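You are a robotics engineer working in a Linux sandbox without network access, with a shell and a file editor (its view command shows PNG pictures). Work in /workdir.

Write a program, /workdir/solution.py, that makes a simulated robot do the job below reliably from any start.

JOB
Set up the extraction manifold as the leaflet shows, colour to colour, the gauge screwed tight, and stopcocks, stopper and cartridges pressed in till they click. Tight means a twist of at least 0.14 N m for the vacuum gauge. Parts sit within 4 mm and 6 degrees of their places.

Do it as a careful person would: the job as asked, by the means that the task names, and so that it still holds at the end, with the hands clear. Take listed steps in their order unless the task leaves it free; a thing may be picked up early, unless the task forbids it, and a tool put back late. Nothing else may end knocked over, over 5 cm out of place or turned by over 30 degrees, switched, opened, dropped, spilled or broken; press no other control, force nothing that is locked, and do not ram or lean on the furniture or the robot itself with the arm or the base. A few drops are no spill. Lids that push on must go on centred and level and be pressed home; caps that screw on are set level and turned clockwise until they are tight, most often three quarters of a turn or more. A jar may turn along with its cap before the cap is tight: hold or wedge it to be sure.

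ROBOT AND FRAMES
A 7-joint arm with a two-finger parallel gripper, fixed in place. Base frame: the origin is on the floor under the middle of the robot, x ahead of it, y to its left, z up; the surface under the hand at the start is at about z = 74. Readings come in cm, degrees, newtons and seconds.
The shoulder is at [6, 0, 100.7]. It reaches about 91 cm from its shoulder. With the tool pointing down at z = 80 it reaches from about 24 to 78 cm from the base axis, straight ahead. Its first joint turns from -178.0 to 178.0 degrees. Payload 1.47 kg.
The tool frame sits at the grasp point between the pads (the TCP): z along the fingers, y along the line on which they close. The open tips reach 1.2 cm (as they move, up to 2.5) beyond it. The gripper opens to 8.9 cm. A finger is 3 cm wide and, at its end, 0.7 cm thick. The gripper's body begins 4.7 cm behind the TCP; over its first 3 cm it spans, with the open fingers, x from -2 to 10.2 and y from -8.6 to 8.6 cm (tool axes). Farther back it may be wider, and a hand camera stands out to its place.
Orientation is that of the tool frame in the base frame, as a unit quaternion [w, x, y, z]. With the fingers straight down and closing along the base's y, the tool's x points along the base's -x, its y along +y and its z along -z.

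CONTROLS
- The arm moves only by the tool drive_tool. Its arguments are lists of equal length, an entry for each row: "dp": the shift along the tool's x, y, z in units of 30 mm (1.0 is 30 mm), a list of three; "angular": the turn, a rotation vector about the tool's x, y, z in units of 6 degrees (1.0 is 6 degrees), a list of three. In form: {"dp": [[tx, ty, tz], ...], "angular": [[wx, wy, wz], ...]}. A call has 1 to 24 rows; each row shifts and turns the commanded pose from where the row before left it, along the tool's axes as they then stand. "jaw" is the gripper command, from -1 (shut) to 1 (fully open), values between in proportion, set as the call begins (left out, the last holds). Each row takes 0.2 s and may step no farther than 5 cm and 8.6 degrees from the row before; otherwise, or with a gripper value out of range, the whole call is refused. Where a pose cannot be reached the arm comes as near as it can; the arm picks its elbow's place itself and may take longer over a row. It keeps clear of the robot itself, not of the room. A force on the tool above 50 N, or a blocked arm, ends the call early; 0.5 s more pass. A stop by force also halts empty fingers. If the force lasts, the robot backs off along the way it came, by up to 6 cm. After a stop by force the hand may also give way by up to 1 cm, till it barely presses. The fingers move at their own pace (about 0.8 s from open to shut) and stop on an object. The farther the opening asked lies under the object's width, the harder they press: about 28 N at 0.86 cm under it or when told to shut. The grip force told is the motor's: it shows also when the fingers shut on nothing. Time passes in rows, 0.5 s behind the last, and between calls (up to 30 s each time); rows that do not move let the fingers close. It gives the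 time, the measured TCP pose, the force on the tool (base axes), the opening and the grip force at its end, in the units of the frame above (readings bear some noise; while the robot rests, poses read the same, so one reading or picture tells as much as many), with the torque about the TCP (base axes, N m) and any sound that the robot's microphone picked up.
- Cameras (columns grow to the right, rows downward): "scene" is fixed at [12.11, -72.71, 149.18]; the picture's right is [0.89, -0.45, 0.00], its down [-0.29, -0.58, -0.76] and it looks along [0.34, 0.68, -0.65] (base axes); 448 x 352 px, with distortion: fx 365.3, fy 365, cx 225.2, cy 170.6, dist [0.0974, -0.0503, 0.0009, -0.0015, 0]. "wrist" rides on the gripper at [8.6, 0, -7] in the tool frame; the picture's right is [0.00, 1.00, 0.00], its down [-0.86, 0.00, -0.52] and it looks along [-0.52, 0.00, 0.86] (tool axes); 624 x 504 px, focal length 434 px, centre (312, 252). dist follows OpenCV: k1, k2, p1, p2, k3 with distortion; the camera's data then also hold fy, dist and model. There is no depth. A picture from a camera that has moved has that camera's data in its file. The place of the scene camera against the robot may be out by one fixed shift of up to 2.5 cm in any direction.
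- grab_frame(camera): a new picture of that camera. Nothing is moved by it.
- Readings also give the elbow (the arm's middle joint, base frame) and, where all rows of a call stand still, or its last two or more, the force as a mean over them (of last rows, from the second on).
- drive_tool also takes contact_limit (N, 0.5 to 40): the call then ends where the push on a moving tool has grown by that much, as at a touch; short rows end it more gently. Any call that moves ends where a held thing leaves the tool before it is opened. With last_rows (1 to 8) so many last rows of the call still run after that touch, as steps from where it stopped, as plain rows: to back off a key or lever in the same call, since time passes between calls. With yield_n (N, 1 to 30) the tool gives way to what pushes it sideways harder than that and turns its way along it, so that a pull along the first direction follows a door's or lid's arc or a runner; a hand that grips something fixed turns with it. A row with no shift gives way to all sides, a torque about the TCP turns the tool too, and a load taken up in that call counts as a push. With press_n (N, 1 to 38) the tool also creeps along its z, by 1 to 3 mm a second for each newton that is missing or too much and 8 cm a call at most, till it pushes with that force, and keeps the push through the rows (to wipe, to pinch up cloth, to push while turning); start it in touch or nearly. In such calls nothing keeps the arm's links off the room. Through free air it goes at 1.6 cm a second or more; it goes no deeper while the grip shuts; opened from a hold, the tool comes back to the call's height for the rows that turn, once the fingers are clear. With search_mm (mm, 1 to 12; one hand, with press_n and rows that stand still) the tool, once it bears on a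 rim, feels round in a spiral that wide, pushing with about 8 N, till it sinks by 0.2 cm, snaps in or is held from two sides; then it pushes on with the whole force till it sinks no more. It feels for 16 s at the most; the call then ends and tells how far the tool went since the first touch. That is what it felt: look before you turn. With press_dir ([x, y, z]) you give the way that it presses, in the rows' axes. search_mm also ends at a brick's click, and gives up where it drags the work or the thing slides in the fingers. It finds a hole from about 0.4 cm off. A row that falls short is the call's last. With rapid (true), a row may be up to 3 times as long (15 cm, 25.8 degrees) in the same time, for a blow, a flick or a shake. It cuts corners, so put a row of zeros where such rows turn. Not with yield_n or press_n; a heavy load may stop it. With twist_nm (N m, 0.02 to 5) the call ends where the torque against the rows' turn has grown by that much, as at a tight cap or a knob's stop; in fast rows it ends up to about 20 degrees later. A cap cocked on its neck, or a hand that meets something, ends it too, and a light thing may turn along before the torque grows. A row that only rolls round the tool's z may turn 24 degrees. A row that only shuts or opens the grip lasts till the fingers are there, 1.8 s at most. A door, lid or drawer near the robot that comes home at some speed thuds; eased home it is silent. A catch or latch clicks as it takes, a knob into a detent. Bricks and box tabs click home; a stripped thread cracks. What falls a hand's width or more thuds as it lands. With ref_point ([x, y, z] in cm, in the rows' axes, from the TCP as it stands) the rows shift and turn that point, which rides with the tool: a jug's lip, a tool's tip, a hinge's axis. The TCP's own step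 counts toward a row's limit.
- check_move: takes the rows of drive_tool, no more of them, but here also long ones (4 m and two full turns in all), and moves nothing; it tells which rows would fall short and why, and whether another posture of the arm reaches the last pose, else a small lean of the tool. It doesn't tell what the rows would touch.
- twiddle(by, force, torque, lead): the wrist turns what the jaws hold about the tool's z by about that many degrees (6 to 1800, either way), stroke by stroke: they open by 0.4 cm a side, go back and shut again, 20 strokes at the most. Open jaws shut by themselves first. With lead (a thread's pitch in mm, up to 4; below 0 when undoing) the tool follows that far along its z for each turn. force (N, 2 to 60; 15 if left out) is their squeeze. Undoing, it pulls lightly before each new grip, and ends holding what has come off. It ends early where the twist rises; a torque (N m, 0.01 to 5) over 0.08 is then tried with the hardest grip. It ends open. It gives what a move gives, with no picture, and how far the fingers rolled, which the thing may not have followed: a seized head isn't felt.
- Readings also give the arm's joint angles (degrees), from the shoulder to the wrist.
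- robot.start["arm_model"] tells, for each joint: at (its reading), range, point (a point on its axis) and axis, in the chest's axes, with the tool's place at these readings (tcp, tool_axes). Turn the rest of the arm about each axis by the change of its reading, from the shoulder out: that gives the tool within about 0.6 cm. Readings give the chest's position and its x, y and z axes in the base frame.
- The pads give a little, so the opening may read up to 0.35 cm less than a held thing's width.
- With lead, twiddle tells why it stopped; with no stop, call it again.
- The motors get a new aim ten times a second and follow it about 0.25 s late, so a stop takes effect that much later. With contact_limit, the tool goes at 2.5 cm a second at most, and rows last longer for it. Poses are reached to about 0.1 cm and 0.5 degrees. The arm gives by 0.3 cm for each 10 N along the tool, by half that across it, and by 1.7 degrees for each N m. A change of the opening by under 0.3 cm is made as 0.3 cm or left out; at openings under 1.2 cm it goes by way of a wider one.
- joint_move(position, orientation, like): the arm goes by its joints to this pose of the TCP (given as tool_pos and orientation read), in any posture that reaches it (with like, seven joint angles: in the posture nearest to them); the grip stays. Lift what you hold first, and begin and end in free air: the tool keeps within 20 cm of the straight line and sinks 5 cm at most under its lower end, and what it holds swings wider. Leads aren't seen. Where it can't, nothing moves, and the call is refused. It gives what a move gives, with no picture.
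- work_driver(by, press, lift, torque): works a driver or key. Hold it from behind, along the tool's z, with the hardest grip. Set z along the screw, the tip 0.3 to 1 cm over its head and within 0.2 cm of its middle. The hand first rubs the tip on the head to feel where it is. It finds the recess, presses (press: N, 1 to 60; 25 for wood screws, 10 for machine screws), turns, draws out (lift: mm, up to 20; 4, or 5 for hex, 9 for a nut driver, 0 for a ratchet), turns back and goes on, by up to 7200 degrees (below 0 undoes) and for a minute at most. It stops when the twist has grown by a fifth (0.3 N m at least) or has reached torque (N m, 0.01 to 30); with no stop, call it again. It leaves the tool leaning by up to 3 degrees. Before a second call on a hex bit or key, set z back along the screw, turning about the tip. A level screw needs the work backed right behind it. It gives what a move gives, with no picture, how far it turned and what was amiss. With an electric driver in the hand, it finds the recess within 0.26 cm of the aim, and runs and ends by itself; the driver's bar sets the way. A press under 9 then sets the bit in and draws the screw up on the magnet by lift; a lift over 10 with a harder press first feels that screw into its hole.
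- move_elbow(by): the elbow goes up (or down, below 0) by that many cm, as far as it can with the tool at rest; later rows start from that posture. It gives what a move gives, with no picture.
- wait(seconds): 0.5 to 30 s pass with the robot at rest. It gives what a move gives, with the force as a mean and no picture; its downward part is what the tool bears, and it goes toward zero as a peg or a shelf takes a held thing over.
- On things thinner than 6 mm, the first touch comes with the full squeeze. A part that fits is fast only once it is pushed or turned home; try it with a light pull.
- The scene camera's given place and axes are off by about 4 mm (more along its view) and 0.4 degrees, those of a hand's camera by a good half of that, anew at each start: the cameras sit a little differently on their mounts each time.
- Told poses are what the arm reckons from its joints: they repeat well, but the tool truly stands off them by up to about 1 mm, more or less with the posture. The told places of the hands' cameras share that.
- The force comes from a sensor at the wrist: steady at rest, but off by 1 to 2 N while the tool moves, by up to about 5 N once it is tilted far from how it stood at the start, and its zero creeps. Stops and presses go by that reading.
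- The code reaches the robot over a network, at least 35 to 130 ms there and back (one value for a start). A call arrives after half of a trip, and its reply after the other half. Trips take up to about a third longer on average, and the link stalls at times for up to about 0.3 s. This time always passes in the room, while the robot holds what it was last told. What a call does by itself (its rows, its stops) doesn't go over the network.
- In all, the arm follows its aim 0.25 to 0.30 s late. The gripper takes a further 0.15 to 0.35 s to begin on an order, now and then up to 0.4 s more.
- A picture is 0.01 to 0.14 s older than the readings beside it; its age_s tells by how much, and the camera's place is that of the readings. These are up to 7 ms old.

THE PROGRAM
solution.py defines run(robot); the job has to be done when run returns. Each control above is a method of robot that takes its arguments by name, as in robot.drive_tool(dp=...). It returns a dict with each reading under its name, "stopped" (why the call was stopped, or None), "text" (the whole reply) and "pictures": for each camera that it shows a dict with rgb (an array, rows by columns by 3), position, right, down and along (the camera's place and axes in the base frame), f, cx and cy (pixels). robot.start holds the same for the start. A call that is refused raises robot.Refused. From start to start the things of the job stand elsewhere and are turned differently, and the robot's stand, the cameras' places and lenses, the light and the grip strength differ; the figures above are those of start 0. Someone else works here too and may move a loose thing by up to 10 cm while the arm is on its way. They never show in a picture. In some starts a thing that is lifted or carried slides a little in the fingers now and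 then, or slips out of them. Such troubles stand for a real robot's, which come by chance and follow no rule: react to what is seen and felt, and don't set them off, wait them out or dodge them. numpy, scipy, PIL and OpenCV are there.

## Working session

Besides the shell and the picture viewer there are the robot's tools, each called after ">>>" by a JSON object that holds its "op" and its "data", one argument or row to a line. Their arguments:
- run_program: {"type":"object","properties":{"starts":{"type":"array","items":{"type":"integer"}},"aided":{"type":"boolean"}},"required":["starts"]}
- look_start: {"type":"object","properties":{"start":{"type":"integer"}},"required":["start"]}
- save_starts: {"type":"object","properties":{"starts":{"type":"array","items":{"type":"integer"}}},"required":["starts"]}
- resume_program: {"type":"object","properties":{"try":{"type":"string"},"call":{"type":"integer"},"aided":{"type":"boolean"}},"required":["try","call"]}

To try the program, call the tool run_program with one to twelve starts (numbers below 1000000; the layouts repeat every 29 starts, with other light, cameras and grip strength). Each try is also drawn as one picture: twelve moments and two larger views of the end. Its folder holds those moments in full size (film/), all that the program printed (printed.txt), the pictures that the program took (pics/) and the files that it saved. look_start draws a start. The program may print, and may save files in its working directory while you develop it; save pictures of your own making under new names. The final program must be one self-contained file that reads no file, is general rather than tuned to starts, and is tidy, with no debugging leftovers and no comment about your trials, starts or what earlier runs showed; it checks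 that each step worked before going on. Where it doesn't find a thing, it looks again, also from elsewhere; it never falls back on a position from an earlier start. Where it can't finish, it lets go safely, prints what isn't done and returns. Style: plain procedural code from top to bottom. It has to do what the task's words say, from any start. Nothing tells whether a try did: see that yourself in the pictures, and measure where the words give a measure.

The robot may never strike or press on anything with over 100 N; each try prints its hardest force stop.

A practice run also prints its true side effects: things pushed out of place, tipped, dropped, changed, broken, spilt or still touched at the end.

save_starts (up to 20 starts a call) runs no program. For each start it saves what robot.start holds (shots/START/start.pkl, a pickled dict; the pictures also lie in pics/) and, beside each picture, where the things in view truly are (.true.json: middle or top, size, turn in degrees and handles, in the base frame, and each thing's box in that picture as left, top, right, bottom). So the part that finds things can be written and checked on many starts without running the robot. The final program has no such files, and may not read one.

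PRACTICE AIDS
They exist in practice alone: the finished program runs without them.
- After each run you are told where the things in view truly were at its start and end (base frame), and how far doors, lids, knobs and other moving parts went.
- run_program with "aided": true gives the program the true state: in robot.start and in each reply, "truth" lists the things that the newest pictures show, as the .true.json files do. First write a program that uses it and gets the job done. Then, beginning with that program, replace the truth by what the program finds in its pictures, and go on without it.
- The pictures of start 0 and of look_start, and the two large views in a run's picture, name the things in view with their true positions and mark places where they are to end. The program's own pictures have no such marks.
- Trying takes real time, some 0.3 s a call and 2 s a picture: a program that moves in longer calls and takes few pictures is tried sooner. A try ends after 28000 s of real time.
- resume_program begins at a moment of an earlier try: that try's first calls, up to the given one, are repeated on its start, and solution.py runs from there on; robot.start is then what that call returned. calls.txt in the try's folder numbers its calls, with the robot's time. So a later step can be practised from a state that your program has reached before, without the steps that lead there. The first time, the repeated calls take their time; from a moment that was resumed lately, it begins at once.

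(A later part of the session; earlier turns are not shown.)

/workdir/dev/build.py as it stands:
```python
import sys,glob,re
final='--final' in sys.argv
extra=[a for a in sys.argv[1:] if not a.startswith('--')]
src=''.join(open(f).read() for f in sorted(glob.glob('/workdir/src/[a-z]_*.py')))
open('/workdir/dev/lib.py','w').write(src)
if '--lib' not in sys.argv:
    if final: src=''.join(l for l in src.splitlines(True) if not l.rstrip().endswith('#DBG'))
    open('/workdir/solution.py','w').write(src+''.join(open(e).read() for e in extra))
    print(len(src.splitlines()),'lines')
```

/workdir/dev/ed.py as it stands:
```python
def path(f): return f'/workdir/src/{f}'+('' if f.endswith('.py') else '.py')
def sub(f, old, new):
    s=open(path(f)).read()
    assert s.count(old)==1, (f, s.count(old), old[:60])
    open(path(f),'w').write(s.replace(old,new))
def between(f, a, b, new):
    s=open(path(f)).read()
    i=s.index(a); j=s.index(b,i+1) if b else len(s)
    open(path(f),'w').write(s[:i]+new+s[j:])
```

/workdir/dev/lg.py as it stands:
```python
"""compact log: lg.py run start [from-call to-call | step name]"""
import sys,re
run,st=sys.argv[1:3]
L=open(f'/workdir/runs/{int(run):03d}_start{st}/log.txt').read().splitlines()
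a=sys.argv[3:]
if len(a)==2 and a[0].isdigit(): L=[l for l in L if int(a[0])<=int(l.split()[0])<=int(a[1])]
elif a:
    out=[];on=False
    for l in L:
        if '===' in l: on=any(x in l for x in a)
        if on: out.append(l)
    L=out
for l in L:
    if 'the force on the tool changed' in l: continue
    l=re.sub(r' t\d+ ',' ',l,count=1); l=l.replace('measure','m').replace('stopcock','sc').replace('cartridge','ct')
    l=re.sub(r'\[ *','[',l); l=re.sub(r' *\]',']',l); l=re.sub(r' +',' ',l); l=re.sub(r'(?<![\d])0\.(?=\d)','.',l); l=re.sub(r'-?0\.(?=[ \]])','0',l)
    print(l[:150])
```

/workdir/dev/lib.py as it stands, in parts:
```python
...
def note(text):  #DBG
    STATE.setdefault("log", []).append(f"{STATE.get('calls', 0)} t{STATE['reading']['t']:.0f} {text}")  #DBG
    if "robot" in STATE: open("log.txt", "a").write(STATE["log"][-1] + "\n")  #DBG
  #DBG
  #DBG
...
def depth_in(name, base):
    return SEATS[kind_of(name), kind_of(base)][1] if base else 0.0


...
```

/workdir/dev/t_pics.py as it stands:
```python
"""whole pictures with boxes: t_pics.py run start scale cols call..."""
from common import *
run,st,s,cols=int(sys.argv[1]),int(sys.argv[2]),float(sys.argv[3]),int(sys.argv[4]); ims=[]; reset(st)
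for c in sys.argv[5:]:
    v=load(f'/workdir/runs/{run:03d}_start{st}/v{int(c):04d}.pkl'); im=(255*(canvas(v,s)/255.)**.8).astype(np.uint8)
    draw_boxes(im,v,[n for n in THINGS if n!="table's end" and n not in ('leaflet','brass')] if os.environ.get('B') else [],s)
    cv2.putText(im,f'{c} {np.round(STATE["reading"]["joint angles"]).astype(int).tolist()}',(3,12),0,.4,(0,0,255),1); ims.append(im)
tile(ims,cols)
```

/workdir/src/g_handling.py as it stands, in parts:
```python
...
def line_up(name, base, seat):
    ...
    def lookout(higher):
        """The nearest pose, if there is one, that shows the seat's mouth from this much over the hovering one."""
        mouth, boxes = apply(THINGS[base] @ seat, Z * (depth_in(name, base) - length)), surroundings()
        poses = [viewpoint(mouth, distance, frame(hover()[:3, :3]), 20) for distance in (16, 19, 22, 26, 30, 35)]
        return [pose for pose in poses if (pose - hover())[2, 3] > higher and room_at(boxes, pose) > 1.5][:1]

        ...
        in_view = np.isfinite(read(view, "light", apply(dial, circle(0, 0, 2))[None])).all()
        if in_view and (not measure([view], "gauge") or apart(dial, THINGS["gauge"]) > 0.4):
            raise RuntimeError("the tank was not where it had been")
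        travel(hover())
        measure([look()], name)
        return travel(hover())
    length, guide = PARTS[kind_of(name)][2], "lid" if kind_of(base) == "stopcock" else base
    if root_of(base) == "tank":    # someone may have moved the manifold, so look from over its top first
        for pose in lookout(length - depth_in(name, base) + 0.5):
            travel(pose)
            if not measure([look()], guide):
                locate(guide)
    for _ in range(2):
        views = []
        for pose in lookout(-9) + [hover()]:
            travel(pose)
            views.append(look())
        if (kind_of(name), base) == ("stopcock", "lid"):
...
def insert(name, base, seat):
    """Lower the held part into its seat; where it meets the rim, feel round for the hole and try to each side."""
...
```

```bash
cd /workdir; python - <<'EOF'
import sys; sys.path.insert(0,'dev')
from ed import *
sub('g_handling','''        for pose in lookout(length - depth_in(name, base) + 0.5):
''','''        if not lookout(length - depth_in(name, base) + 0.5): note("way none high N")  #DBG
        for pose in lookout(length - depth_in(name, base) + 0.5):
''')
EOF
cd dev; python build.py --lib; (python t_dry.py 0 4 > /tmp/d0.txt 2>&1 &) ; sleep 1; python t_dry.py 9 1 > /tmp/d1.txt 2>&1; sleep 15; cat /tmp/d0.txt /tmp/d1.txt
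```

```text
0 141s robot 930s g:H0 r:H1 rt:H3 yt:H3 gt:H2 bt:H3 pt:H2 l:H7 s:T14,H2 rs:T18,w2,S6,H0^119(13s) ys:T14,S7,H2(15s) gs:S12,H2 bs:T14,S7,w2,H1(12s) ps:T14,S6,H2(12s) rc:T13,H2,wN yc:T13,w2,H3^119 gc:T16,H3^109 bc:T22,H2^109(17s) pc:H5^109
4 119s robot 873s g:H2 r:H4 rt:H3 yt:H3 gt:H2 bt:H3 pt:H3 l:H5^111 s:T17,H2 rs:T17,S7,H0(14s) ys:T14,S6,w1,H2^121 gs:S10,H2 bs:T14,S7,H1 ps:T14,S6,w1,H2^121 rc:H6,wN yc:T22,H4(21s) gc:H6,w1^108 bc:H4^123 pc:T13,H3
9 126s robot 908s g:H0 r:H1 rt:H3 yt:H3 gt:H2 bt:H3 pt:H3 l:H2 s:T22,H2 rs:T14,S7,H0 ys:T13,S7,H2 gs:T14,S7,H2 bs:T14,S7,H1(12s) ps:T16,S7,H2(12s) rc:T22,H1,wN yc:H6^110 gc:T15,H3 bc:T20,H2 pc:T14,w2,H2^113
1 121s robot 955s g:T14,S7,H0 r:H1 rt:H3 yt:H3 gt:H3 bt:H3 pt:H3 l:H2 s:T16,H2 rs:T15,S6,H0(16s) ys:T28,w2,w4,S6,H2(14s) gs:T13,S8,H2 bs:T23,S6,H0(12s) ps:T14,S6,H2 rc:H5^108 yc:T13,H3 gc:H2^109 bc:T13,H2 pc:T20,H4
```

```bash
cd /workdir; python dev/build.py
```

```text
1907 lines
```

>>> {"op": "run_program", "data": {
  "starts": [15,16,17,18,19,20,21,22]
}}

```text
start 15: the program ran to its end; ended at 1923 s after 1119 calls; force stops 0; side effects: none; picture: runs/025_start15/film.png
truly, at the start (base frame, cm): collection rack middle [41.7, 35.5, 79.6], turned -84.0 degrees; manifold lid middle [62.4, 39.3, 77.3], turned 156.0 degrees; red collection tube middle [31.9, 22.2, 79.5], turned -89.0 degrees; yellow collection tube middle [31.8, 32.4, 79.5], turned -89.0 degrees; green collection tube middle [32.0, 18.8, 79.5], turned -89.0 degrees; blue collection tube middle [31.9, 29.0, 79.5], turned -89.0 degrees; purple collection tube middle [31.9, 25.6, 79.5], turned -89.0 degrees; red stopcock middle [63.8, -18.0, 74.7], turned 60.0 degrees; red extraction cartridge middle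 [62.6, -4.4, 74.9], turned -80.0 degrees; yellow stopcock middle [31.9, -16.7, 74.5], turned -92.0 degrees; yellow extraction cartridge middle [47.4, -19.9, 74.9], turned 12.0 degrees; green stopcock middle [31.7, 12.4, 74.5], turned 43.0 degrees; green extraction cartridge middle [61.5, -40.6, 74.9], turned -127.0 degrees; blue stopcock middle [51.3, -49.7, 74.5], turned -101.0 degrees; blue extraction cartridge middle [33.2, -4.2, 74.9], turned -35.0 degrees; purple stopcock middle [62.5, -51.2, 74.5], turned -137.0 degrees
truly, at the end (base frame, cm): collection rack middle [47.1, 2.6, 80.4], turned -90.0 degrees; manifold lid middle [46.9, 2.4, 87.3], turned -90.0 degrees; red stopcock middle [46.7, 10.9, 90.1], turned -91.0 degrees; red extraction cartridge middle [46.9, 10.9, 94.9], turned 35.0 degrees; yellow stopcock middle [46.7, 7.9, 90.1], turned -91.0 degrees; yellow extraction cartridge middle [46.9, 7.9, 94.9], turned -65.0 degrees; green stopcock middle [46.7, 4.9, 90.1], turned -90.0 degrees; green extraction cartridge middle [46.9, 4.9, 94.9], turned -54.0 degrees; blue stopcock middle [46.7, -0.1, 90.1], turned -91.0 degrees; blue extraction cartridge middle [46.9, -0.1, 94.9], turned -15.0 degrees; purple stopcock middle [46.7, -3.1, 90.1], turned -90.0 degrees; purple extraction cartridge middle [46.9, -3.1, 95.0], turned -72.0 degrees; blanking stopper middle [46.8, -6.1, 89.6], turned 31.0 degrees; vacuum gauge middle [46.9, -14.7, 83.3], turned 138.0 degrees; vacuum tank middle [47.0, -0.8, 80.4], turned -90.0 degrees; leaflet middle [80.7, -1.9, 87.3], turned -81.0 degrees
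The manifold is set up.

start 16: the program ran to its end; ended at 2286 s after 1263 calls; force stops 0; side effects: none; picture: runs/025_start16/film.png
truly, at the start (base frame, cm): collection rack middle [52.4, 48.1, 79.6], turned -103.0 degrees; manifold lid middle [70.2, 53.3, 77.3], turned 107.0 degrees; red collection tube middle [36.5, 31.4, 79.5], turned -82.0 degrees; yellow collection tube middle [35.1, 41.5, 79.5], turned -82.0 degrees; green collection tube middle [37.0, 28.1, 79.5], turned -82.0 degrees; blue collection tube middle [35.5, 38.2, 79.5], turned -82.0 degrees; purple collection tube middle [36.0, 34.8, 79.5], turned -82.0 degrees; red stopcock middle [31.7, 1.6, 74.7], turned -148.0 degrees; red extraction cartridge middle [74.3, -29.6, 74.9], turned 67.0 degrees; yellow stopcock middle [46.8, -39.0, 74.5], turned 50.0 degrees; yellow extraction cartridge middle [40.4, 12.1, 74.9], turned 160.0 degrees; green stopcock middle [36.4, 18.1, 74.5], turned 134.0 degrees; green extraction cartridge middle [28.8, -14.6, 74.9], turned -78.0 degrees; blue stopcock middle [51.3, -7.5, 74.5], turned 163.0 degrees; blue extraction cartridge middle [32.3, -6.5, 74.9], turned -73.0 degrees; purple stopcock middle [58.0, -4.8, 74.5], turned -137.0 degrees
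truly, at the end (base frame, cm): collection rack middle [52.1, 17.6, 80.4], turned -90.0 degrees; manifold lid middle [52.0, 17.4, 87.3], turned -90.0 degrees; red stopcock middle [51.8, 25.9, 90.1], turned -90.0 degrees; red extraction cartridge middle [52.0, 25.9, 94.9], turned 54.0 degrees; yellow stopcock middle [51.8, 22.9, 90.1], turned -90.0 degrees; yellow extraction cartridge middle [52.0, 22.9, 94.9], turned -49.0 degrees; green stopcock middle [51.8, 19.9, 90.1], turned -90.0 degrees; green extraction cartridge middle [52.0, 19.9, 94.9], turned -46.0 degrees; blue stopcock middle [51.8, 14.9, 90.1], turned -89.0 degrees; blue extraction cartridge middle [52.0, 14.9, 94.9], turned 28.0 degrees; purple stopcock middle [51.8, 11.9, 90.1], turned -89.0 degrees; purple extraction cartridge middle [52.0, 11.9, 95.0], turned -19.0 degrees; blanking stopper middle [52.0, 8.9, 89.6], turned -41.0 degrees; vacuum gauge middle [52.0, 0.3, 83.3], turned -31.0 degrees; vacuum tank middle [52.0, 14.2, 80.4], turned -90.0 degrees; collection tube stand middle [36.0, 34.8, 76.0], turned -82.0 degrees
The blue cartridge has been moved.
At the purple stopcock: the purple stopcock slipped out of the fingers.
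The purple stopcock has been moved.
At the purple stopcock: the fingers did not get a true hold on the purple stopcock.
At the purple cartridge: the purple cartridge slipped out of the fingers.
The manifold is set up.

start 17: the program ran to its end; ended at 70 s after 55 calls; force stops 0; side effects: none; picture: runs/025_start17/film.png
truly, at the start (base frame, cm): collection rack middle [45.9, 49.6, 79.6], turned -85.0 degrees; manifold lid middle [65.9, 57.2, 77.3], turned 123.0 degrees; red collection tube middle [30.6, 40.9, 79.5], turned -81.0 degrees; yellow collection tube middle [29.1, 50.9, 79.5], turned -81.0 degrees; green collection tube middle [31.1, 37.5, 79.5], turned -81.0 degrees; blue collection tube middle [29.6, 47.6, 79.5], turned -81.0 degrees; purple collection tube middle [30.1, 44.2, 79.5], turned -81.0 degrees; red stopcock middle [44.2, 0.5, 74.7], turned -77.0 degrees; red extraction cartridge middle [34.1, -24.8, 74.9], turned -128.0 degrees; yellow stopcock middle [50.3, -28.3, 74.5], turned 174.0 degrees; yellow extraction cartridge middle [27.4, 12.9, 74.9], turned 135.0 degrees; green stopcock middle [26.2, -17.6, 74.5], turned 108.0 degrees; green extraction cartridge middle [52.3, 1.2, 74.9], turned 38.0 degrees; blue stopcock middle [37.2, -31.9, 74.5], turned 5.0 degrees; blue extraction cartridge middle [33.1, 25.3, 74.9], turned -45.0 degrees; purple stopcock middle [47.5, -33.9, 74.5], turned 23.0 degrees
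truly, at the end (base frame, cm): collection rack middle [45.9, 49.6, 79.6], turned -85.0 degrees; manifold lid middle [65.9, 57.2, 77.3], turned 123.0 degrees; red collection tube middle [30.6, 40.9, 79.5], turned -81.0 degrees; yellow collection tube middle [29.1, 50.9, 79.5], turned -81.0 degrees; green collection tube middle [31.1, 37.5, 79.5], turned -81.0 degrees; blue collection tube middle [29.6, 47.6, 79.5], turned -81.0 degrees; purple collection tube middle [30.1, 44.2, 79.5], turned -81.0 degrees; red stopcock middle [44.2, 0.5, 74.7], turned -77.0 degrees; red extraction cartridge middle [34.1, -24.8, 74.9], turned -128.0 degrees; yellow stopcock middle [50.3, -28.3, 74.5], turned 174.0 degrees; yellow extraction cartridge middle [27.4, 12.9, 74.9], turned 135.0 degrees; green stopcock middle [26.2, -17.6, 74.5], turned 108.0 degrees; green extraction cartridge middle [52.3, 1.2, 74.9], turned 38.0 degrees; blue stopcock middle [37.2, -31.9, 74.5], turned 5.0 degrees; blue extraction cartridge middle [33.1, 25.3, 74.9], turned -45.0 degrees; purple stopcock middle [47.5, -33.9, 74.5], turned 23.0 degrees
Stopped: there is no place from which to see the stopcock stand.
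Not done: gauge, rack, red tube, yellow tube, green tube, blue tube, purple tube, lid, stopper, red stopcock, yellow stopcock, green stopcock, blue stopcock, purple stopcock, red cartridge, yellow cartridge, green cartridge, blue cartridge, purple cartridge

start 18: the program ran to its end; ended at 2105 s after 1158 calls; force stops 0; side effects: none; picture: runs/025_start18/film.png
truly, at the start (base frame, cm): collection rack middle [48.8, 39.1, 79.6], turned -101.0 degrees; manifold lid middle [69.0, 46.4, 77.3], turned -101.0 degrees; red collection tube middle [33.4, 34.3, 79.5], turned -83.0 degrees; yellow collection tube middle [32.1, 44.4, 79.5], turned -83.0 degrees; green collection tube middle [33.8, 30.9, 79.5], turned -83.0 degrees; blue collection tube middle [32.5, 41.0, 79.5], turned -83.0 degrees; purple collection tube middle [32.9, 37.6, 79.5], turned -83.0 degrees; red stopcock middle [52.8, -9.8, 74.7], turned 137.0 degrees; red extraction cartridge middle [73.4, -29.8, 74.9], turned -112.0 degrees; yellow stopcock middle [41.4, 1.3, 74.5], turned -116.0 degrees; yellow extraction cartridge middle [62.0, -8.4, 74.9], turned 139.0 degrees; green stopcock middle [61.3, 8.8, 74.5], turned 147.0 degrees; green extraction cartridge middle [33.7, -27.0, 74.9], turned -25.0 degrees; blue stopcock middle [66.9, 2.5, 74.5], turned 95.0 degrees; blue extraction cartridge middle [34.9, -11.1, 74.9], turned 117.0 degrees; purple stopcock middle [48.4, -38.9, 74.5], turned 131.0 degrees
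truly, at the end (base frame, cm): collection rack middle [51.9, 12.6, 80.4], turned -90.0 degrees; manifold lid middle [51.9, 12.4, 87.3], turned -90.0 degrees; red stopcock middle [51.7, 20.9, 90.1], turned -90.0 degrees; red extraction cartridge middle [51.9, 20.9, 94.9], turned -1.0 degrees; yellow stopcock middle [51.7, 17.9, 90.1], turned -90.0 degrees; yellow extraction cartridge middle [51.9, 17.9, 95.0], turned -100.0 degrees; green stopcock middle [51.7, 14.9, 90.1], turned -90.0 degrees; green extraction cartridge middle [51.9, 15.0, 94.9], turned -54.0 degrees; blue stopcock middle [51.7, 9.9, 90.1], turned -90.0 degrees; blue extraction cartridge middle [51.9, 9.9, 94.9], turned -11.0 degrees; purple stopcock middle [51.7, 6.9, 90.1], turned -90.0 degrees; purple extraction cartridge middle [51.9, 6.9, 94.9], turned -113.0 degrees; blanking stopper middle [51.9, 3.9, 89.6], turned 0.0 degrees; vacuum gauge middle [52.0, -4.7, 83.3], turned 64.0 degrees; vacuum tank middle [52.0, 9.2, 80.4], turned -90.0 degrees; leaflet middle [82.1, 1.7, 87.3], turned -94.0 degrees
The manifold is set up.

start 19: the program ran to its end; ended at 122 s after 107 calls; force stops 0; side effects: none; picture: runs/025_start19/film.png
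truly, at the start (base frame, cm): collection rack middle [45.5, 29.7, 79.6], turned -66.0 degrees; manifold lid middle [62.8, 35.1, 77.3], turned -79.0 degrees; red collection tube middle [31.5, 29.3, 79.5], turned -90.0 degrees; yellow collection tube middle [31.5, 39.5, 79.5], turned -90.0 degrees; green collection tube middle [31.5, 25.9, 79.5], turned -90.0 degrees; blue collection tube middle [31.5, 36.1, 79.5], turned -90.0 degrees; purple collection tube middle [31.5, 32.7, 79.5], turned -90.0 degrees; red stopcock middle [63.4, 1.5, 74.7], turned -96.0 degrees; red extraction cartridge middle [66.3, -28.7, 74.9], turned -25.0 degrees; yellow stopcock middle [67.5, -22.2, 74.5], turned 99.0 degrees; yellow extraction cartridge middle [33.6, -40.0, 74.9], turned 38.0 degrees; green stopcock middle [52.0, -35.3, 74.5], turned 18.0 degrees; green extraction cartridge middle [57.6, -33.6, 78.2], turned -94.0 degrees; blue stopcock middle [38.1, 1.7, 74.5], turned -90.0 degrees; blue extraction cartridge middle [42.0, -10.9, 74.9], turned 145.0 degrees; purple stopcock middle [62.8, -11.1, 74.5], turned 64.0 degrees
truly, at the end (base frame, cm): collection rack middle [45.5, 29.7, 79.6], turned -66.0 degrees; manifold lid middle [62.8, 35.1, 77.3], turned -79.0 degrees; red collection tube middle [31.5, 29.3, 79.5], turned -90.0 degrees; yellow collection tube middle [31.5, 39.5, 79.5], turned -90.0 degrees; green collection tube middle [31.5, 25.9, 79.5], turned -90.0 degrees; blue collection tube middle [31.5, 36.1, 79.5], turned -90.0 degrees; purple collection tube middle [31.5, 32.7, 79.5], turned -90.0 degrees; red stopcock middle [63.4, 1.5, 74.7], turned -96.0 degrees; red extraction cartridge middle [66.3, -28.7, 74.9], turned -25.0 degrees; yellow stopcock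 middle [67.5, -22.2, 74.5], turned 99.0 degrees; yellow extraction cartridge middle [33.6, -40.0, 74.9], turned 38.0 degrees; green stopcock middle [52.0, -35.3, 74.5], turned 18.0 degrees; green extraction cartridge middle [57.6, -33.6, 78.2], turned -94.0 degrees; blue stopcock middle [38.1, 1.7, 74.5], turned -90.0 degrees; blue extraction cartridge middle [42.0, -10.9, 74.9], turned 145.0 degrees; purple stopcock middle [62.8, -11.1, 74.5], turned 64.0 degrees
Stopped: not found: green cartridge.
Not done: gauge, rack, red tube, yellow tube, green tube, blue tube, purple tube, lid, stopper, red stopcock, yellow stopcock, green stopcock, blue stopcock, purple stopcock, red cartridge, yellow cartridge, green cartridge, blue cartridge, purple cartridge

start 20: the program ran to its end; ended at 1533 s after 847 calls; force stops 0; side effects: none; picture: runs/025_start20/film.png
truly, at the start (base frame, cm): collection rack middle [41.9, 46.4, 79.6], turned -109.0 degrees; manifold lid middle [68.8, 50.4, 77.3], turned 132.0 degrees; red collection tube middle [29.0, 28.6, 79.5], turned -95.0 degrees; yellow collection tube middle [29.9, 38.7, 79.5], turned -95.0 degrees; green collection tube middle [28.8, 25.2, 79.5], turned -95.0 degrees; blue collection tube middle [29.6, 35.3, 79.5], turned -95.0 degrees; purple collection tube middle [29.3, 31.9, 79.5], turned -95.0 degrees; red stopcock middle [33.9, 7.0, 74.7], turned -145.0 degrees; red extraction cartridge middle [45.0, -42.2, 74.9], turned 76.0 degrees; yellow stopcock middle [47.6, -8.7, 74.5], turned 111.0 degrees; yellow extraction cartridge middle [57.9, 2.3, 74.9], turned 47.0 degrees; green stopcock middle [27.8, -33.9, 74.5], turned -11.0 degrees; green extraction cartridge middle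 [57.4, 18.8, 74.9], turned -106.0 degrees; blue stopcock middle [35.6, -3.2, 74.5], turned -145.0 degrees; blue extraction cartridge middle [75.9, -24.9, 74.9], turned 155.0 degrees; purple stopcock middle [59.2, -19.8, 74.5], turned -61.0 degrees
truly, at the end (base frame, cm): collection rack middle [47.1, 12.6, 80.4], turned -90.0 degrees; manifold lid middle [47.0, 12.4, 87.3], turned -90.0 degrees; red stopcock middle [48.0, 35.0, 74.5], turned -171.0 degrees; red extraction cartridge middle [45.0, -42.2, 74.9], turned 76.0 degrees; yellow stopcock middle [47.6, -8.7, 74.5], turned 111.0 degrees; yellow extraction cartridge middle [57.9, 2.3, 74.9], turned 47.0 degrees; green stopcock middle [27.8, -33.9, 74.5], turned -11.0 degrees; green extraction cartridge middle [57.4, 18.8, 74.9], turned -106.0 degrees; blue stopcock middle [35.6, -3.2, 74.5], turned -145.0 degrees; blue extraction cartridge middle [75.9, -24.9, 74.9], turned 155.0 degrees; purple stopcock middle [59.2, -19.8, 74.5], turned -61.0 degrees; purple extraction cartridge middle [69.3, -15.1, 74.9], turned -32.0 degrees; blanking stopper middle [47.0, 3.9, 89.6], turned -5.0 degrees; vacuum gauge middle [47.0, -4.7, 83.3], turned 128.0 degrees; vacuum tank middle [47.0, 9.2, 80.4], turned -90.0 degrees; leaflet middle [78.7, 13.0, 87.3], turned -81.0 degrees
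At the gauge: the gauge was not where it had been.
At the red stopcock: the fingers did not get a true hold on the red stopcock.
The red stopcock has been moved.
Stopped: the red stopcock could not be put in its place.
Not done: red stopcock, yellow stopcock, green stopcock, blue stopcock, purple stopcock, red cartridge, yellow cartridge, green cartridge, blue cartridge, purple cartridge

start 21: the program ran to its end; ended at 2049 s after 1129 calls; force stops 0; side effects: none; picture: runs/025_start21/film.png
truly, at the start (base frame, cm): collection rack middle [15.1, 53.2, 79.6], turned -46.0 degrees; manifold lid middle [28.5, 79.9, 77.3], turned 11.0 degrees; red collection tube middle [8.3, 47.5, 79.5], turned -47.0 degrees; yellow collection tube middle [1.4, 55.0, 79.5], turned -47.0 degrees; green collection tube middle [10.6, 45.0, 79.5], turned -47.0 degrees; blue collection tube middle [3.7, 52.5, 79.5], turned -47.0 degrees; purple collection tube middle [6.0, 50.0, 79.5], turned -47.0 degrees; red stopcock middle [69.4, 37.1, 74.7], turned 67.0 degrees; red extraction cartridge middle [79.7, 6.8, 74.9], turned -116.0 degrees; yellow stopcock middle [74.0, 22.1, 74.5], turned -140.0 degrees; yellow extraction cartridge middle [72.8, 29.5, 74.9], turned -178.0 degrees; green stopcock middle [58.2, 20.4, 74.5], turned 68.0 degrees; green extraction cartridge middle [44.2, 15.3, 74.9], turned 74.0 degrees; blue stopcock middle [66.4, -4.4, 74.7], turned -25.0 degrees; blue extraction cartridge middle [33.9, 26.6, 74.9], turned -115.0 degrees; purple stopcock middle [74.1, 8.8, 74.5], turned 84.0 degrees
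truly, at the end (base frame, cm): collection rack middle [38.4, 42.1, 80.4], turned -45.0 degrees; manifold lid middle [38.6, 42.0, 87.3], turned -45.0 degrees; red stopcock middle [32.4, 47.9, 90.1], turned -46.0 degrees; red extraction cartridge middle [32.6, 48.0, 94.9], turned 123.0 degrees; yellow stopcock middle [34.6, 45.8, 90.1], turned -46.0 degrees; yellow extraction cartridge middle [34.7, 45.9, 94.9], turned -64.0 degrees; green stopcock middle [36.7, 43.7, 90.1], turned -45.0 degrees; green extraction cartridge middle [36.8, 43.8, 94.9], turned -52.0 degrees; blue stopcock middle [40.2, 40.1, 90.1], turned -45.0 degrees; blue extraction cartridge middle [40.3, 40.2, 94.9], turned -6.0 degrees; purple stopcock middle [42.3, 38.0, 90.1], turned -44.0 degrees; purple extraction cartridge middle [42.5, 38.1, 94.9], turned -21.0 degrees; blanking stopper middle [44.6, 36.0, 89.6], turned 12.0 degrees; vacuum gauge middle [50.7, 29.8, 83.3], turned 19.0 degrees; vacuum tank middle [40.9, 39.7, 80.4], turned -45.0 degrees; collection tube stand middle [6.0, 50.0, 76.0], turned -47.0 degrees
The manifold is set up.

start 22: the program ran to its end; ended at 127 s after 113 calls; force stops 0; side effects: none; picture: runs/025_start22/film.png
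truly, at the start (base frame, cm): collection rack middle [35.8, 42.0, 79.6], turned -90.0 degrees; manifold lid middle [55.6, 43.9, 77.3], turned -88.0 degrees; red collection tube middle [27.5, 39.1, 79.5], turned -87.0 degrees; yellow collection tube middle [26.9, 49.3, 79.5], turned -87.0 degrees; green collection tube middle [27.6, 35.7, 79.5], turned -87.0 degrees; blue collection tube middle [27.1, 45.9, 79.5], turned -87.0 degrees; purple collection tube middle [27.3, 42.5, 79.5], turned -87.0 degrees; red stopcock middle [58.7, 13.4, 74.7], turned -150.0 degrees; red extraction cartridge middle [66.4, -10.5, 74.9], turned 83.0 degrees; yellow stopcock middle [72.0, -17.9, 74.5], turned 106.0 degrees; yellow extraction cartridge middle [63.7, -32.1, 74.9], turned 4.0 degrees; green stopcock middle [35.9, 13.3, 74.5], turned -171.0 degrees; green extraction cartridge middle [65.0, -21.8, 74.9], turned 32.0 degrees; blue stopcock middle [27.1, -11.3, 74.5], turned 153.0 degrees; blue extraction cartridge middle [37.1, -4.7, 74.9], turned -140.0 degrees; purple stopcock middle [32.5, 6.2, 74.5], turned -112.0 degrees
truly, at the end (base frame, cm): collection rack middle [35.8, 42.0, 79.6], turned -90.0 degrees; manifold lid middle [55.6, 43.9, 77.3], turned -88.0 degrees; red collection tube middle [27.5, 39.1, 79.5], turned -87.0 degrees; yellow collection tube middle [26.9, 49.3, 79.5], turned -87.0 degrees; green collection tube middle [27.6, 35.7, 79.5], turned -87.0 degrees; blue collection tube middle [27.1, 45.9, 79.5], turned -87.0 degrees; purple collection tube middle [27.3, 42.5, 79.5], turned -87.0 degrees; red stopcock middle [58.7, 13.4, 74.7], turned -150.0 degrees; red extraction cartridge middle [66.4, -10.5, 74.9], turned 83.0 degrees; yellow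 stopcock middle [72.0, -17.9, 74.5], turned 106.0 degrees; yellow extraction cartridge middle [63.7, -32.1, 74.9], turned 4.0 degrees; green stopcock middle [35.9, 13.3, 74.5], turned -171.0 degrees; green extraction cartridge middle [65.0, -21.8, 74.9], turned 32.0 degrees; blue stopcock middle [27.1, -11.3, 74.5], turned 153.0 degrees; blue extraction cartridge middle [37.1, -4.7, 74.9], turned -140.0 degrees; purple stopcock middle [32.5, 6.2, 74.5], turned -112.0 degrees
Stopped: not found: purple cartridge.
Not done: gauge, rack, red tube, yellow tube, green tube, blue tube, purple tube, lid, stopper, red stopcock, yellow stopcock, green stopcock, blue stopcock, purple stopcock, red cartridge, yellow cartridge, green cartridge, blue cartridge, purple cartridge
```

```bash
cd /workdir/dev; for s in 17 19 22; do echo == $s; python lg.py 25 $s | grep -v deviates | cut -c1-150 | tail -8; done; python lg.py 25 20 "red stopcock" | grep -v deviates | grep -E "plan|TROUBLE|gap|seated|hop" | cut -c1-150 | head -40; ls ../runs/025_start17
```

```text
== 17
38 survey done
42 m sc stand .96 d[.13 .16 -.03] r[0 0 -.1] at [41.21 -13.26 73.97]
42 m sc stand .82 d[.13 .13 -.02] r[0 0 -1.1] at [41.16 -6.87 73.98]
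42 m sc stand .81 d[.14 -.12 -.01] r[0 0 2.] at [41.24 -16.45 73.99]
42 m sc stand .96 d[.01 .54 -.03] r[0 0 .5] at [41.21 -13.26 73.97]
== 19
== 22
0 way explored 1
488 plan red sc -> None cost 14.6 ease 1 berth .15 hold 1.9 w2.1 pitch 0 head 180 seat [47.7 36.9 74.6] -80
498 gap 2.03 for 2.0500000000000003
510 plan red sc -> sc stand cost 8.4 ease 1 berth .15 hold 2.7 w1.2 pitch 54 head 0 seat [4.8 0 4.6] -120
519 gap .0 for 1.2
520 TROUBLE red sc: the fingers did not get a true hold on the red sc
529 plan red sc -> None cost 12.5 ease 1 berth .15 hold .5 w2.1 pitch 0 head 180 seat [47.7 36.9 74.6] -80
537 gap 2.03 for 2.0500000000000003
546 plan red sc -> None cost 12.5 ease 1 berth .15 hold .5 w2.1 pitch 0 head 180 seat [47.7 36.9 74.6] -80
554 gap 2.09 for 2.0500000000000003
561 plan red sc -> None cost 12.4 ease 1 berth .15 hold .5 w2.1 pitch 0 head 180 seat [47.7 36.9 74.6] -80
569 gap 2.0 for 2.0500000000000003
576 plan red sc -> None cost 12.5 ease 1 berth .15 hold .5 w2.1 pitch 0 head 180 seat [47.7 36.9 74.6] -80
582 gap 2.03 for 2.0500000000000003
589 plan red sc -> None cost 12.5 ease 1 berth .15 hold .5 w2.1 pitch 0 head 180 seat [47.7 36.9 74.6] -80
597 gap 2.0 for 2.0500000000000003
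604 plan red sc -> None cost 12.5 ease 1 berth .15 hold .5 w2.1 pitch 0 head 180 seat [47.7 36.9 74.6] -80
612 gap 2.09 for 2.0500000000000003
619 plan red sc -> None cost 12.5 ease 1 berth .15 hold .5 w2.1 pitch 0 head 180 seat [47.7 36.9 74.6] -80
625 gap 2.0 for 2.0500000000000003
632 plan red sc -> None cost 12.5 ease 1 berth .15 hold .5 w2.1 pitch 0 head 180 seat [47.7 36.9 74.6] -80
638 gap 2.03 for 2.0500000000000003
645 plan red sc -> None cost 12.5 ease 1 berth .15 hold .5 w2.1 pitch 0 head 180 seat [47.7 36.9 74.6] -80
651 gap 2.03 for 2.0500000000000003
658 plan red sc -> None cost 12.5 ease 1 berth .15 hold .5 w2.1 pitch 0 head 180 seat [47.7 36.9 74.6] -80
666 gap 2.03 for 2.0500000000000003
673 plan red sc -> None cost 12.5 ease 1 berth .15 hold .5 w2.1 pitch 0 head 180 seat [47.7 36.9 74.6] -80
680 gap 2.09 for 2.0500000000000003
687 plan red sc -> None cost 12.5 ease 1 berth .15 hold .5 w2.1 pitch 0 head 180 seat [47.7 36.9 74.6] -80
695 gap 2.09 for 2.0500000000000003
702 plan red sc -> None cost 12.5 ease 1 berth .15 hold .5 w2.1 pitch 0 head 180 seat [47.7 36.9 74.6] -80
708 gap 2.03 for 2.0500000000000003
715 plan red sc -> None cost 12.5 ease 1 berth .15 hold .5 w2.1 pitch 0 head 180 seat [47.7 36.9 74.6] -80
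722 gap 2.0 for 2.0500000000000003
729 plan red sc -> None cost 12.5 ease 1 berth .15 hold .5 w2.1 pitch 0 head 180 seat [47.7 36.9 74.6] -80
735 gap 2.03 for 2.0500000000000003
742 plan red sc -> None cost 12.5 ease 1 berth .15 hold .5 w2.1 pitch 0 head 180 seat [47.7 36.9 74.6] -80
748 gap 2.03 for 2.0500000000000003
755 plan red sc -> None cost 12.5 ease 1 berth .15 hold .5 w2.1 pitch 0 head 180 seat [47.7 36.9 74.6] -80
762 gap 2.0 for 2.0500000000000003
769 plan red sc -> None cost 12.5 ease 1 berth .15 hold .5 w2.1 pitch 0 head 180 seat [47.7 36.9 74.6] -80
calls.txt
film
film.png
log.txt
pics
printed.txt
solution.py
v0004.pkl
v0007.pkl
v0010.pkl
v0013.pkl
v0016.pkl
v0019.pkl
v0022.pkl
v0025.pkl
v0029.pkl
v0032.pkl
v0035.pkl
v0038.pkl
v0042.pkl
v0045.pkl
v0048.pkl
v0051.pkl
v0055.pklTraceback (most recent call last):
  File "/workdir/dev/lg.py", line 4, in <module>
    L=open(f'/workdir/runs/{int(run):03d}_start{st}/log.txt').read().splitlines()
      ~~~~^^^^^^^^^^^^^^^^^^^^^^^^^^^^^^^^^^^^^^^^^^^^^^^^^^^
FileNotFoundError: [Errno 2] No such file or directory: '/workdir/runs/025_start19/log.txt'
```

View /workdir/runs/025_start19/film.png

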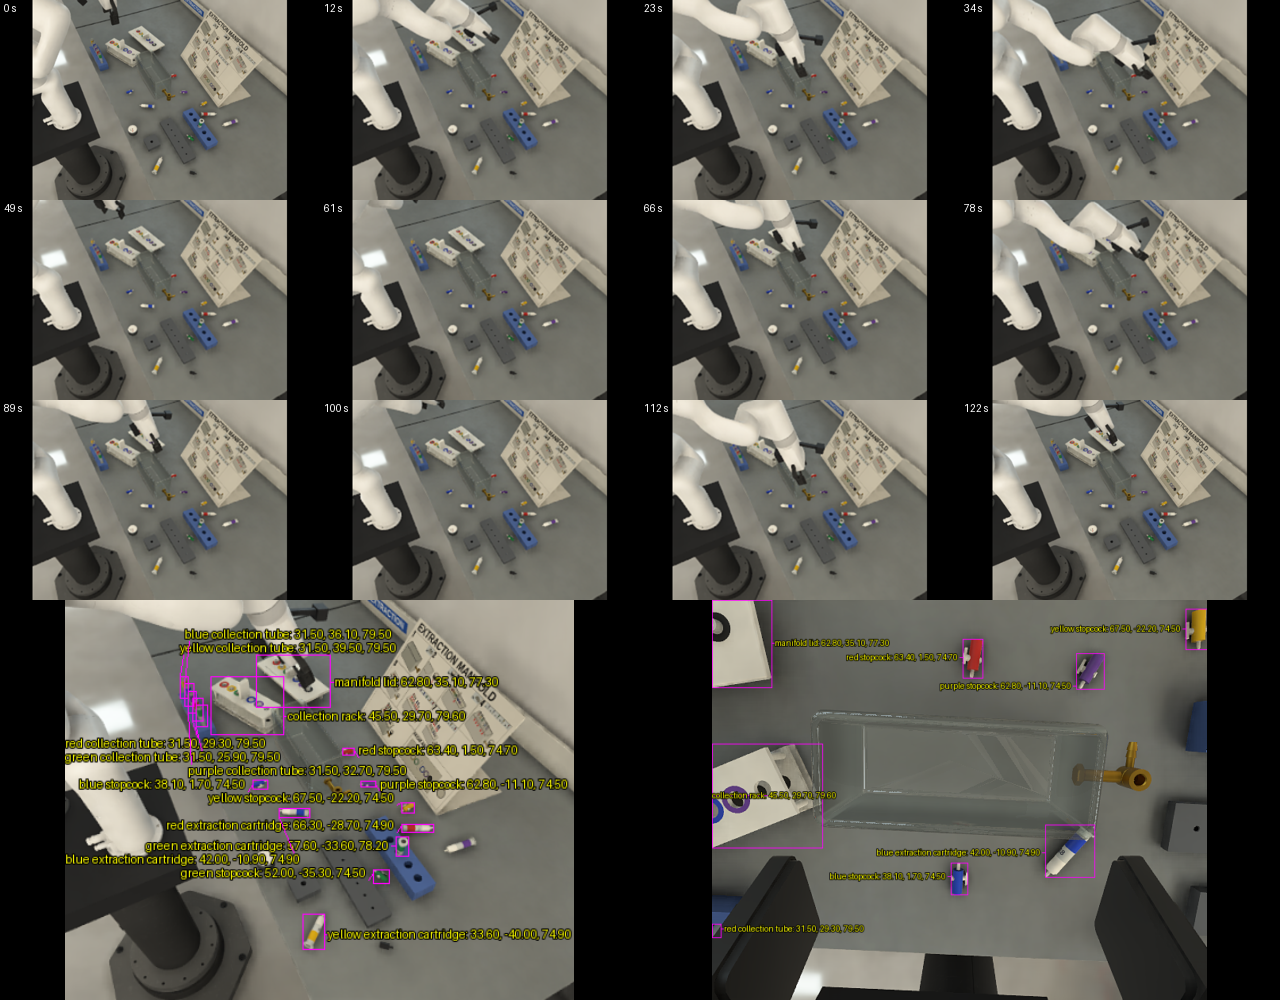

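```bash
cd /workdir/dev; ls ../runs/025_start19/v*.pkl | xargs -n1 basename | tr '\n' ' '; echo; ls ../runs/025_start22/v*.pkl | xargs -n1 basename | tr '\n' ' '; python - <<'EOF'
import cv2,numpy as np
a=cv2.imread('/workdir/runs/025_start22/film.png'); b=cv2.imread('/workdir/runs/025_start17/film.png')
cv2.imwrite('/workdir/v/b.png',np.vstack([a[600:],b[600:]]))
EOF
```

```text
v0003.pkl v0006.pkl v0009.pkl v0012.pkl v0015.pkl v0018.pkl v0022.pkl v0025.pkl v0028.pkl v0031.pkl v0034.pkl v0038.pkl v0041.pkl v0044.pkl v0047.pkl v0050.pkl v0053.pkl v0057.pkl v0060.pkl v0063.pkl v0066.pkl v0069.pkl v0073.pkl v0076.pkl v0079.pkl v0082.pkl v0085.pkl v0088.pkl v0091.pkl v0094.pkl v0098.pkl v0101.pkl v0104.pkl v0107.pkl 
v0005.pkl v0008.pkl v0011.pkl v0014.pkl v0017.pkl v0020.pkl v0023.pkl v0026.pkl v0030.pkl v0033.pkl v0036.pkl v0039.pkl v0043.pkl v0046.pkl v0049.pkl v0052.pkl v0055.pkl v0058.pkl v0062.pkl v0065.pkl v0068.pkl v0071.pkl v0074.pkl v0078.pkl v0081.pkl v0084.pkl v0087.pkl v0090.pkl v0093.pkl v0096.pkl v0099.pkl v0103.pkl v0106.pkl v0109.pkl v0113.pkl 
```

View /workdir/v/b.png

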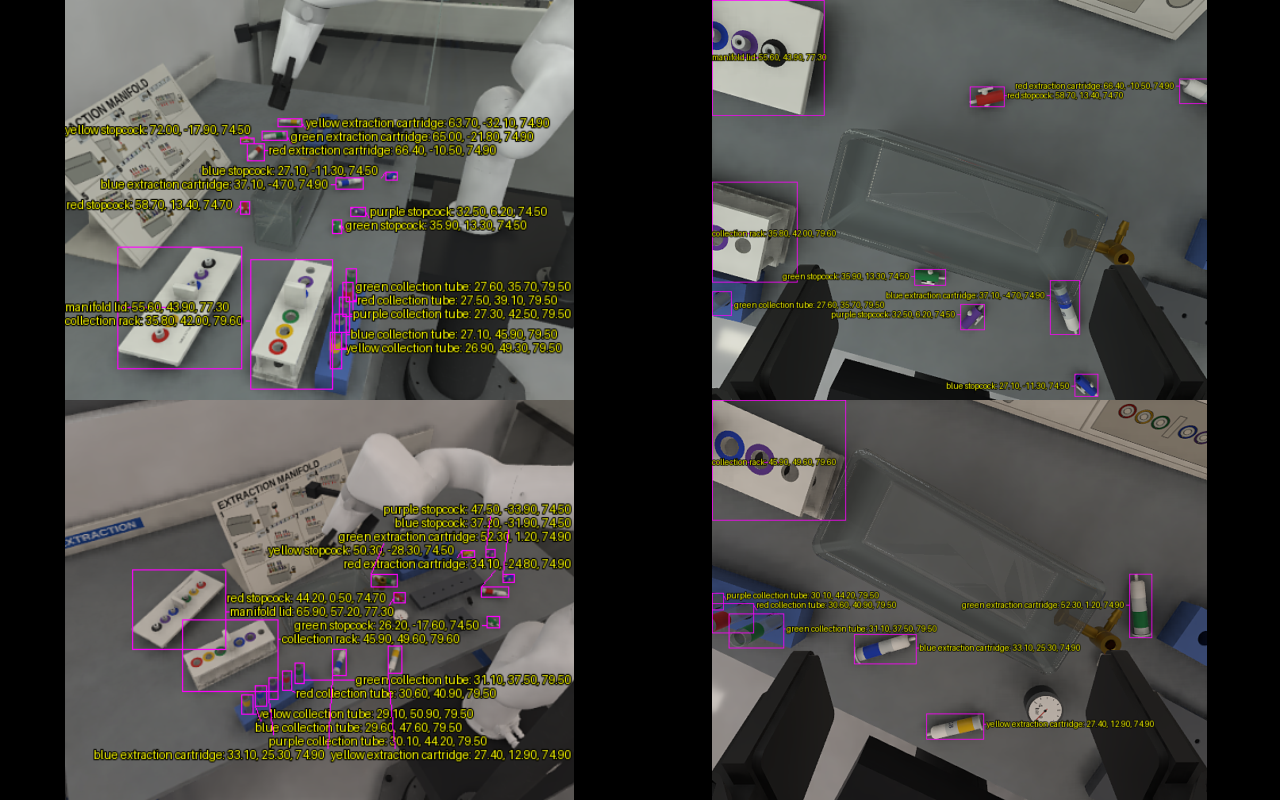

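```bash
cd /workdir/dev; python t_pics.py 25 22 0.55 3 11 14 30 33 36 39 ; cp ../v/a.png ../v/b.png;  B=1 python t_pics.py 25 17 0.55 3 29 32 42 45 48 51
```

```text
(no output)
```

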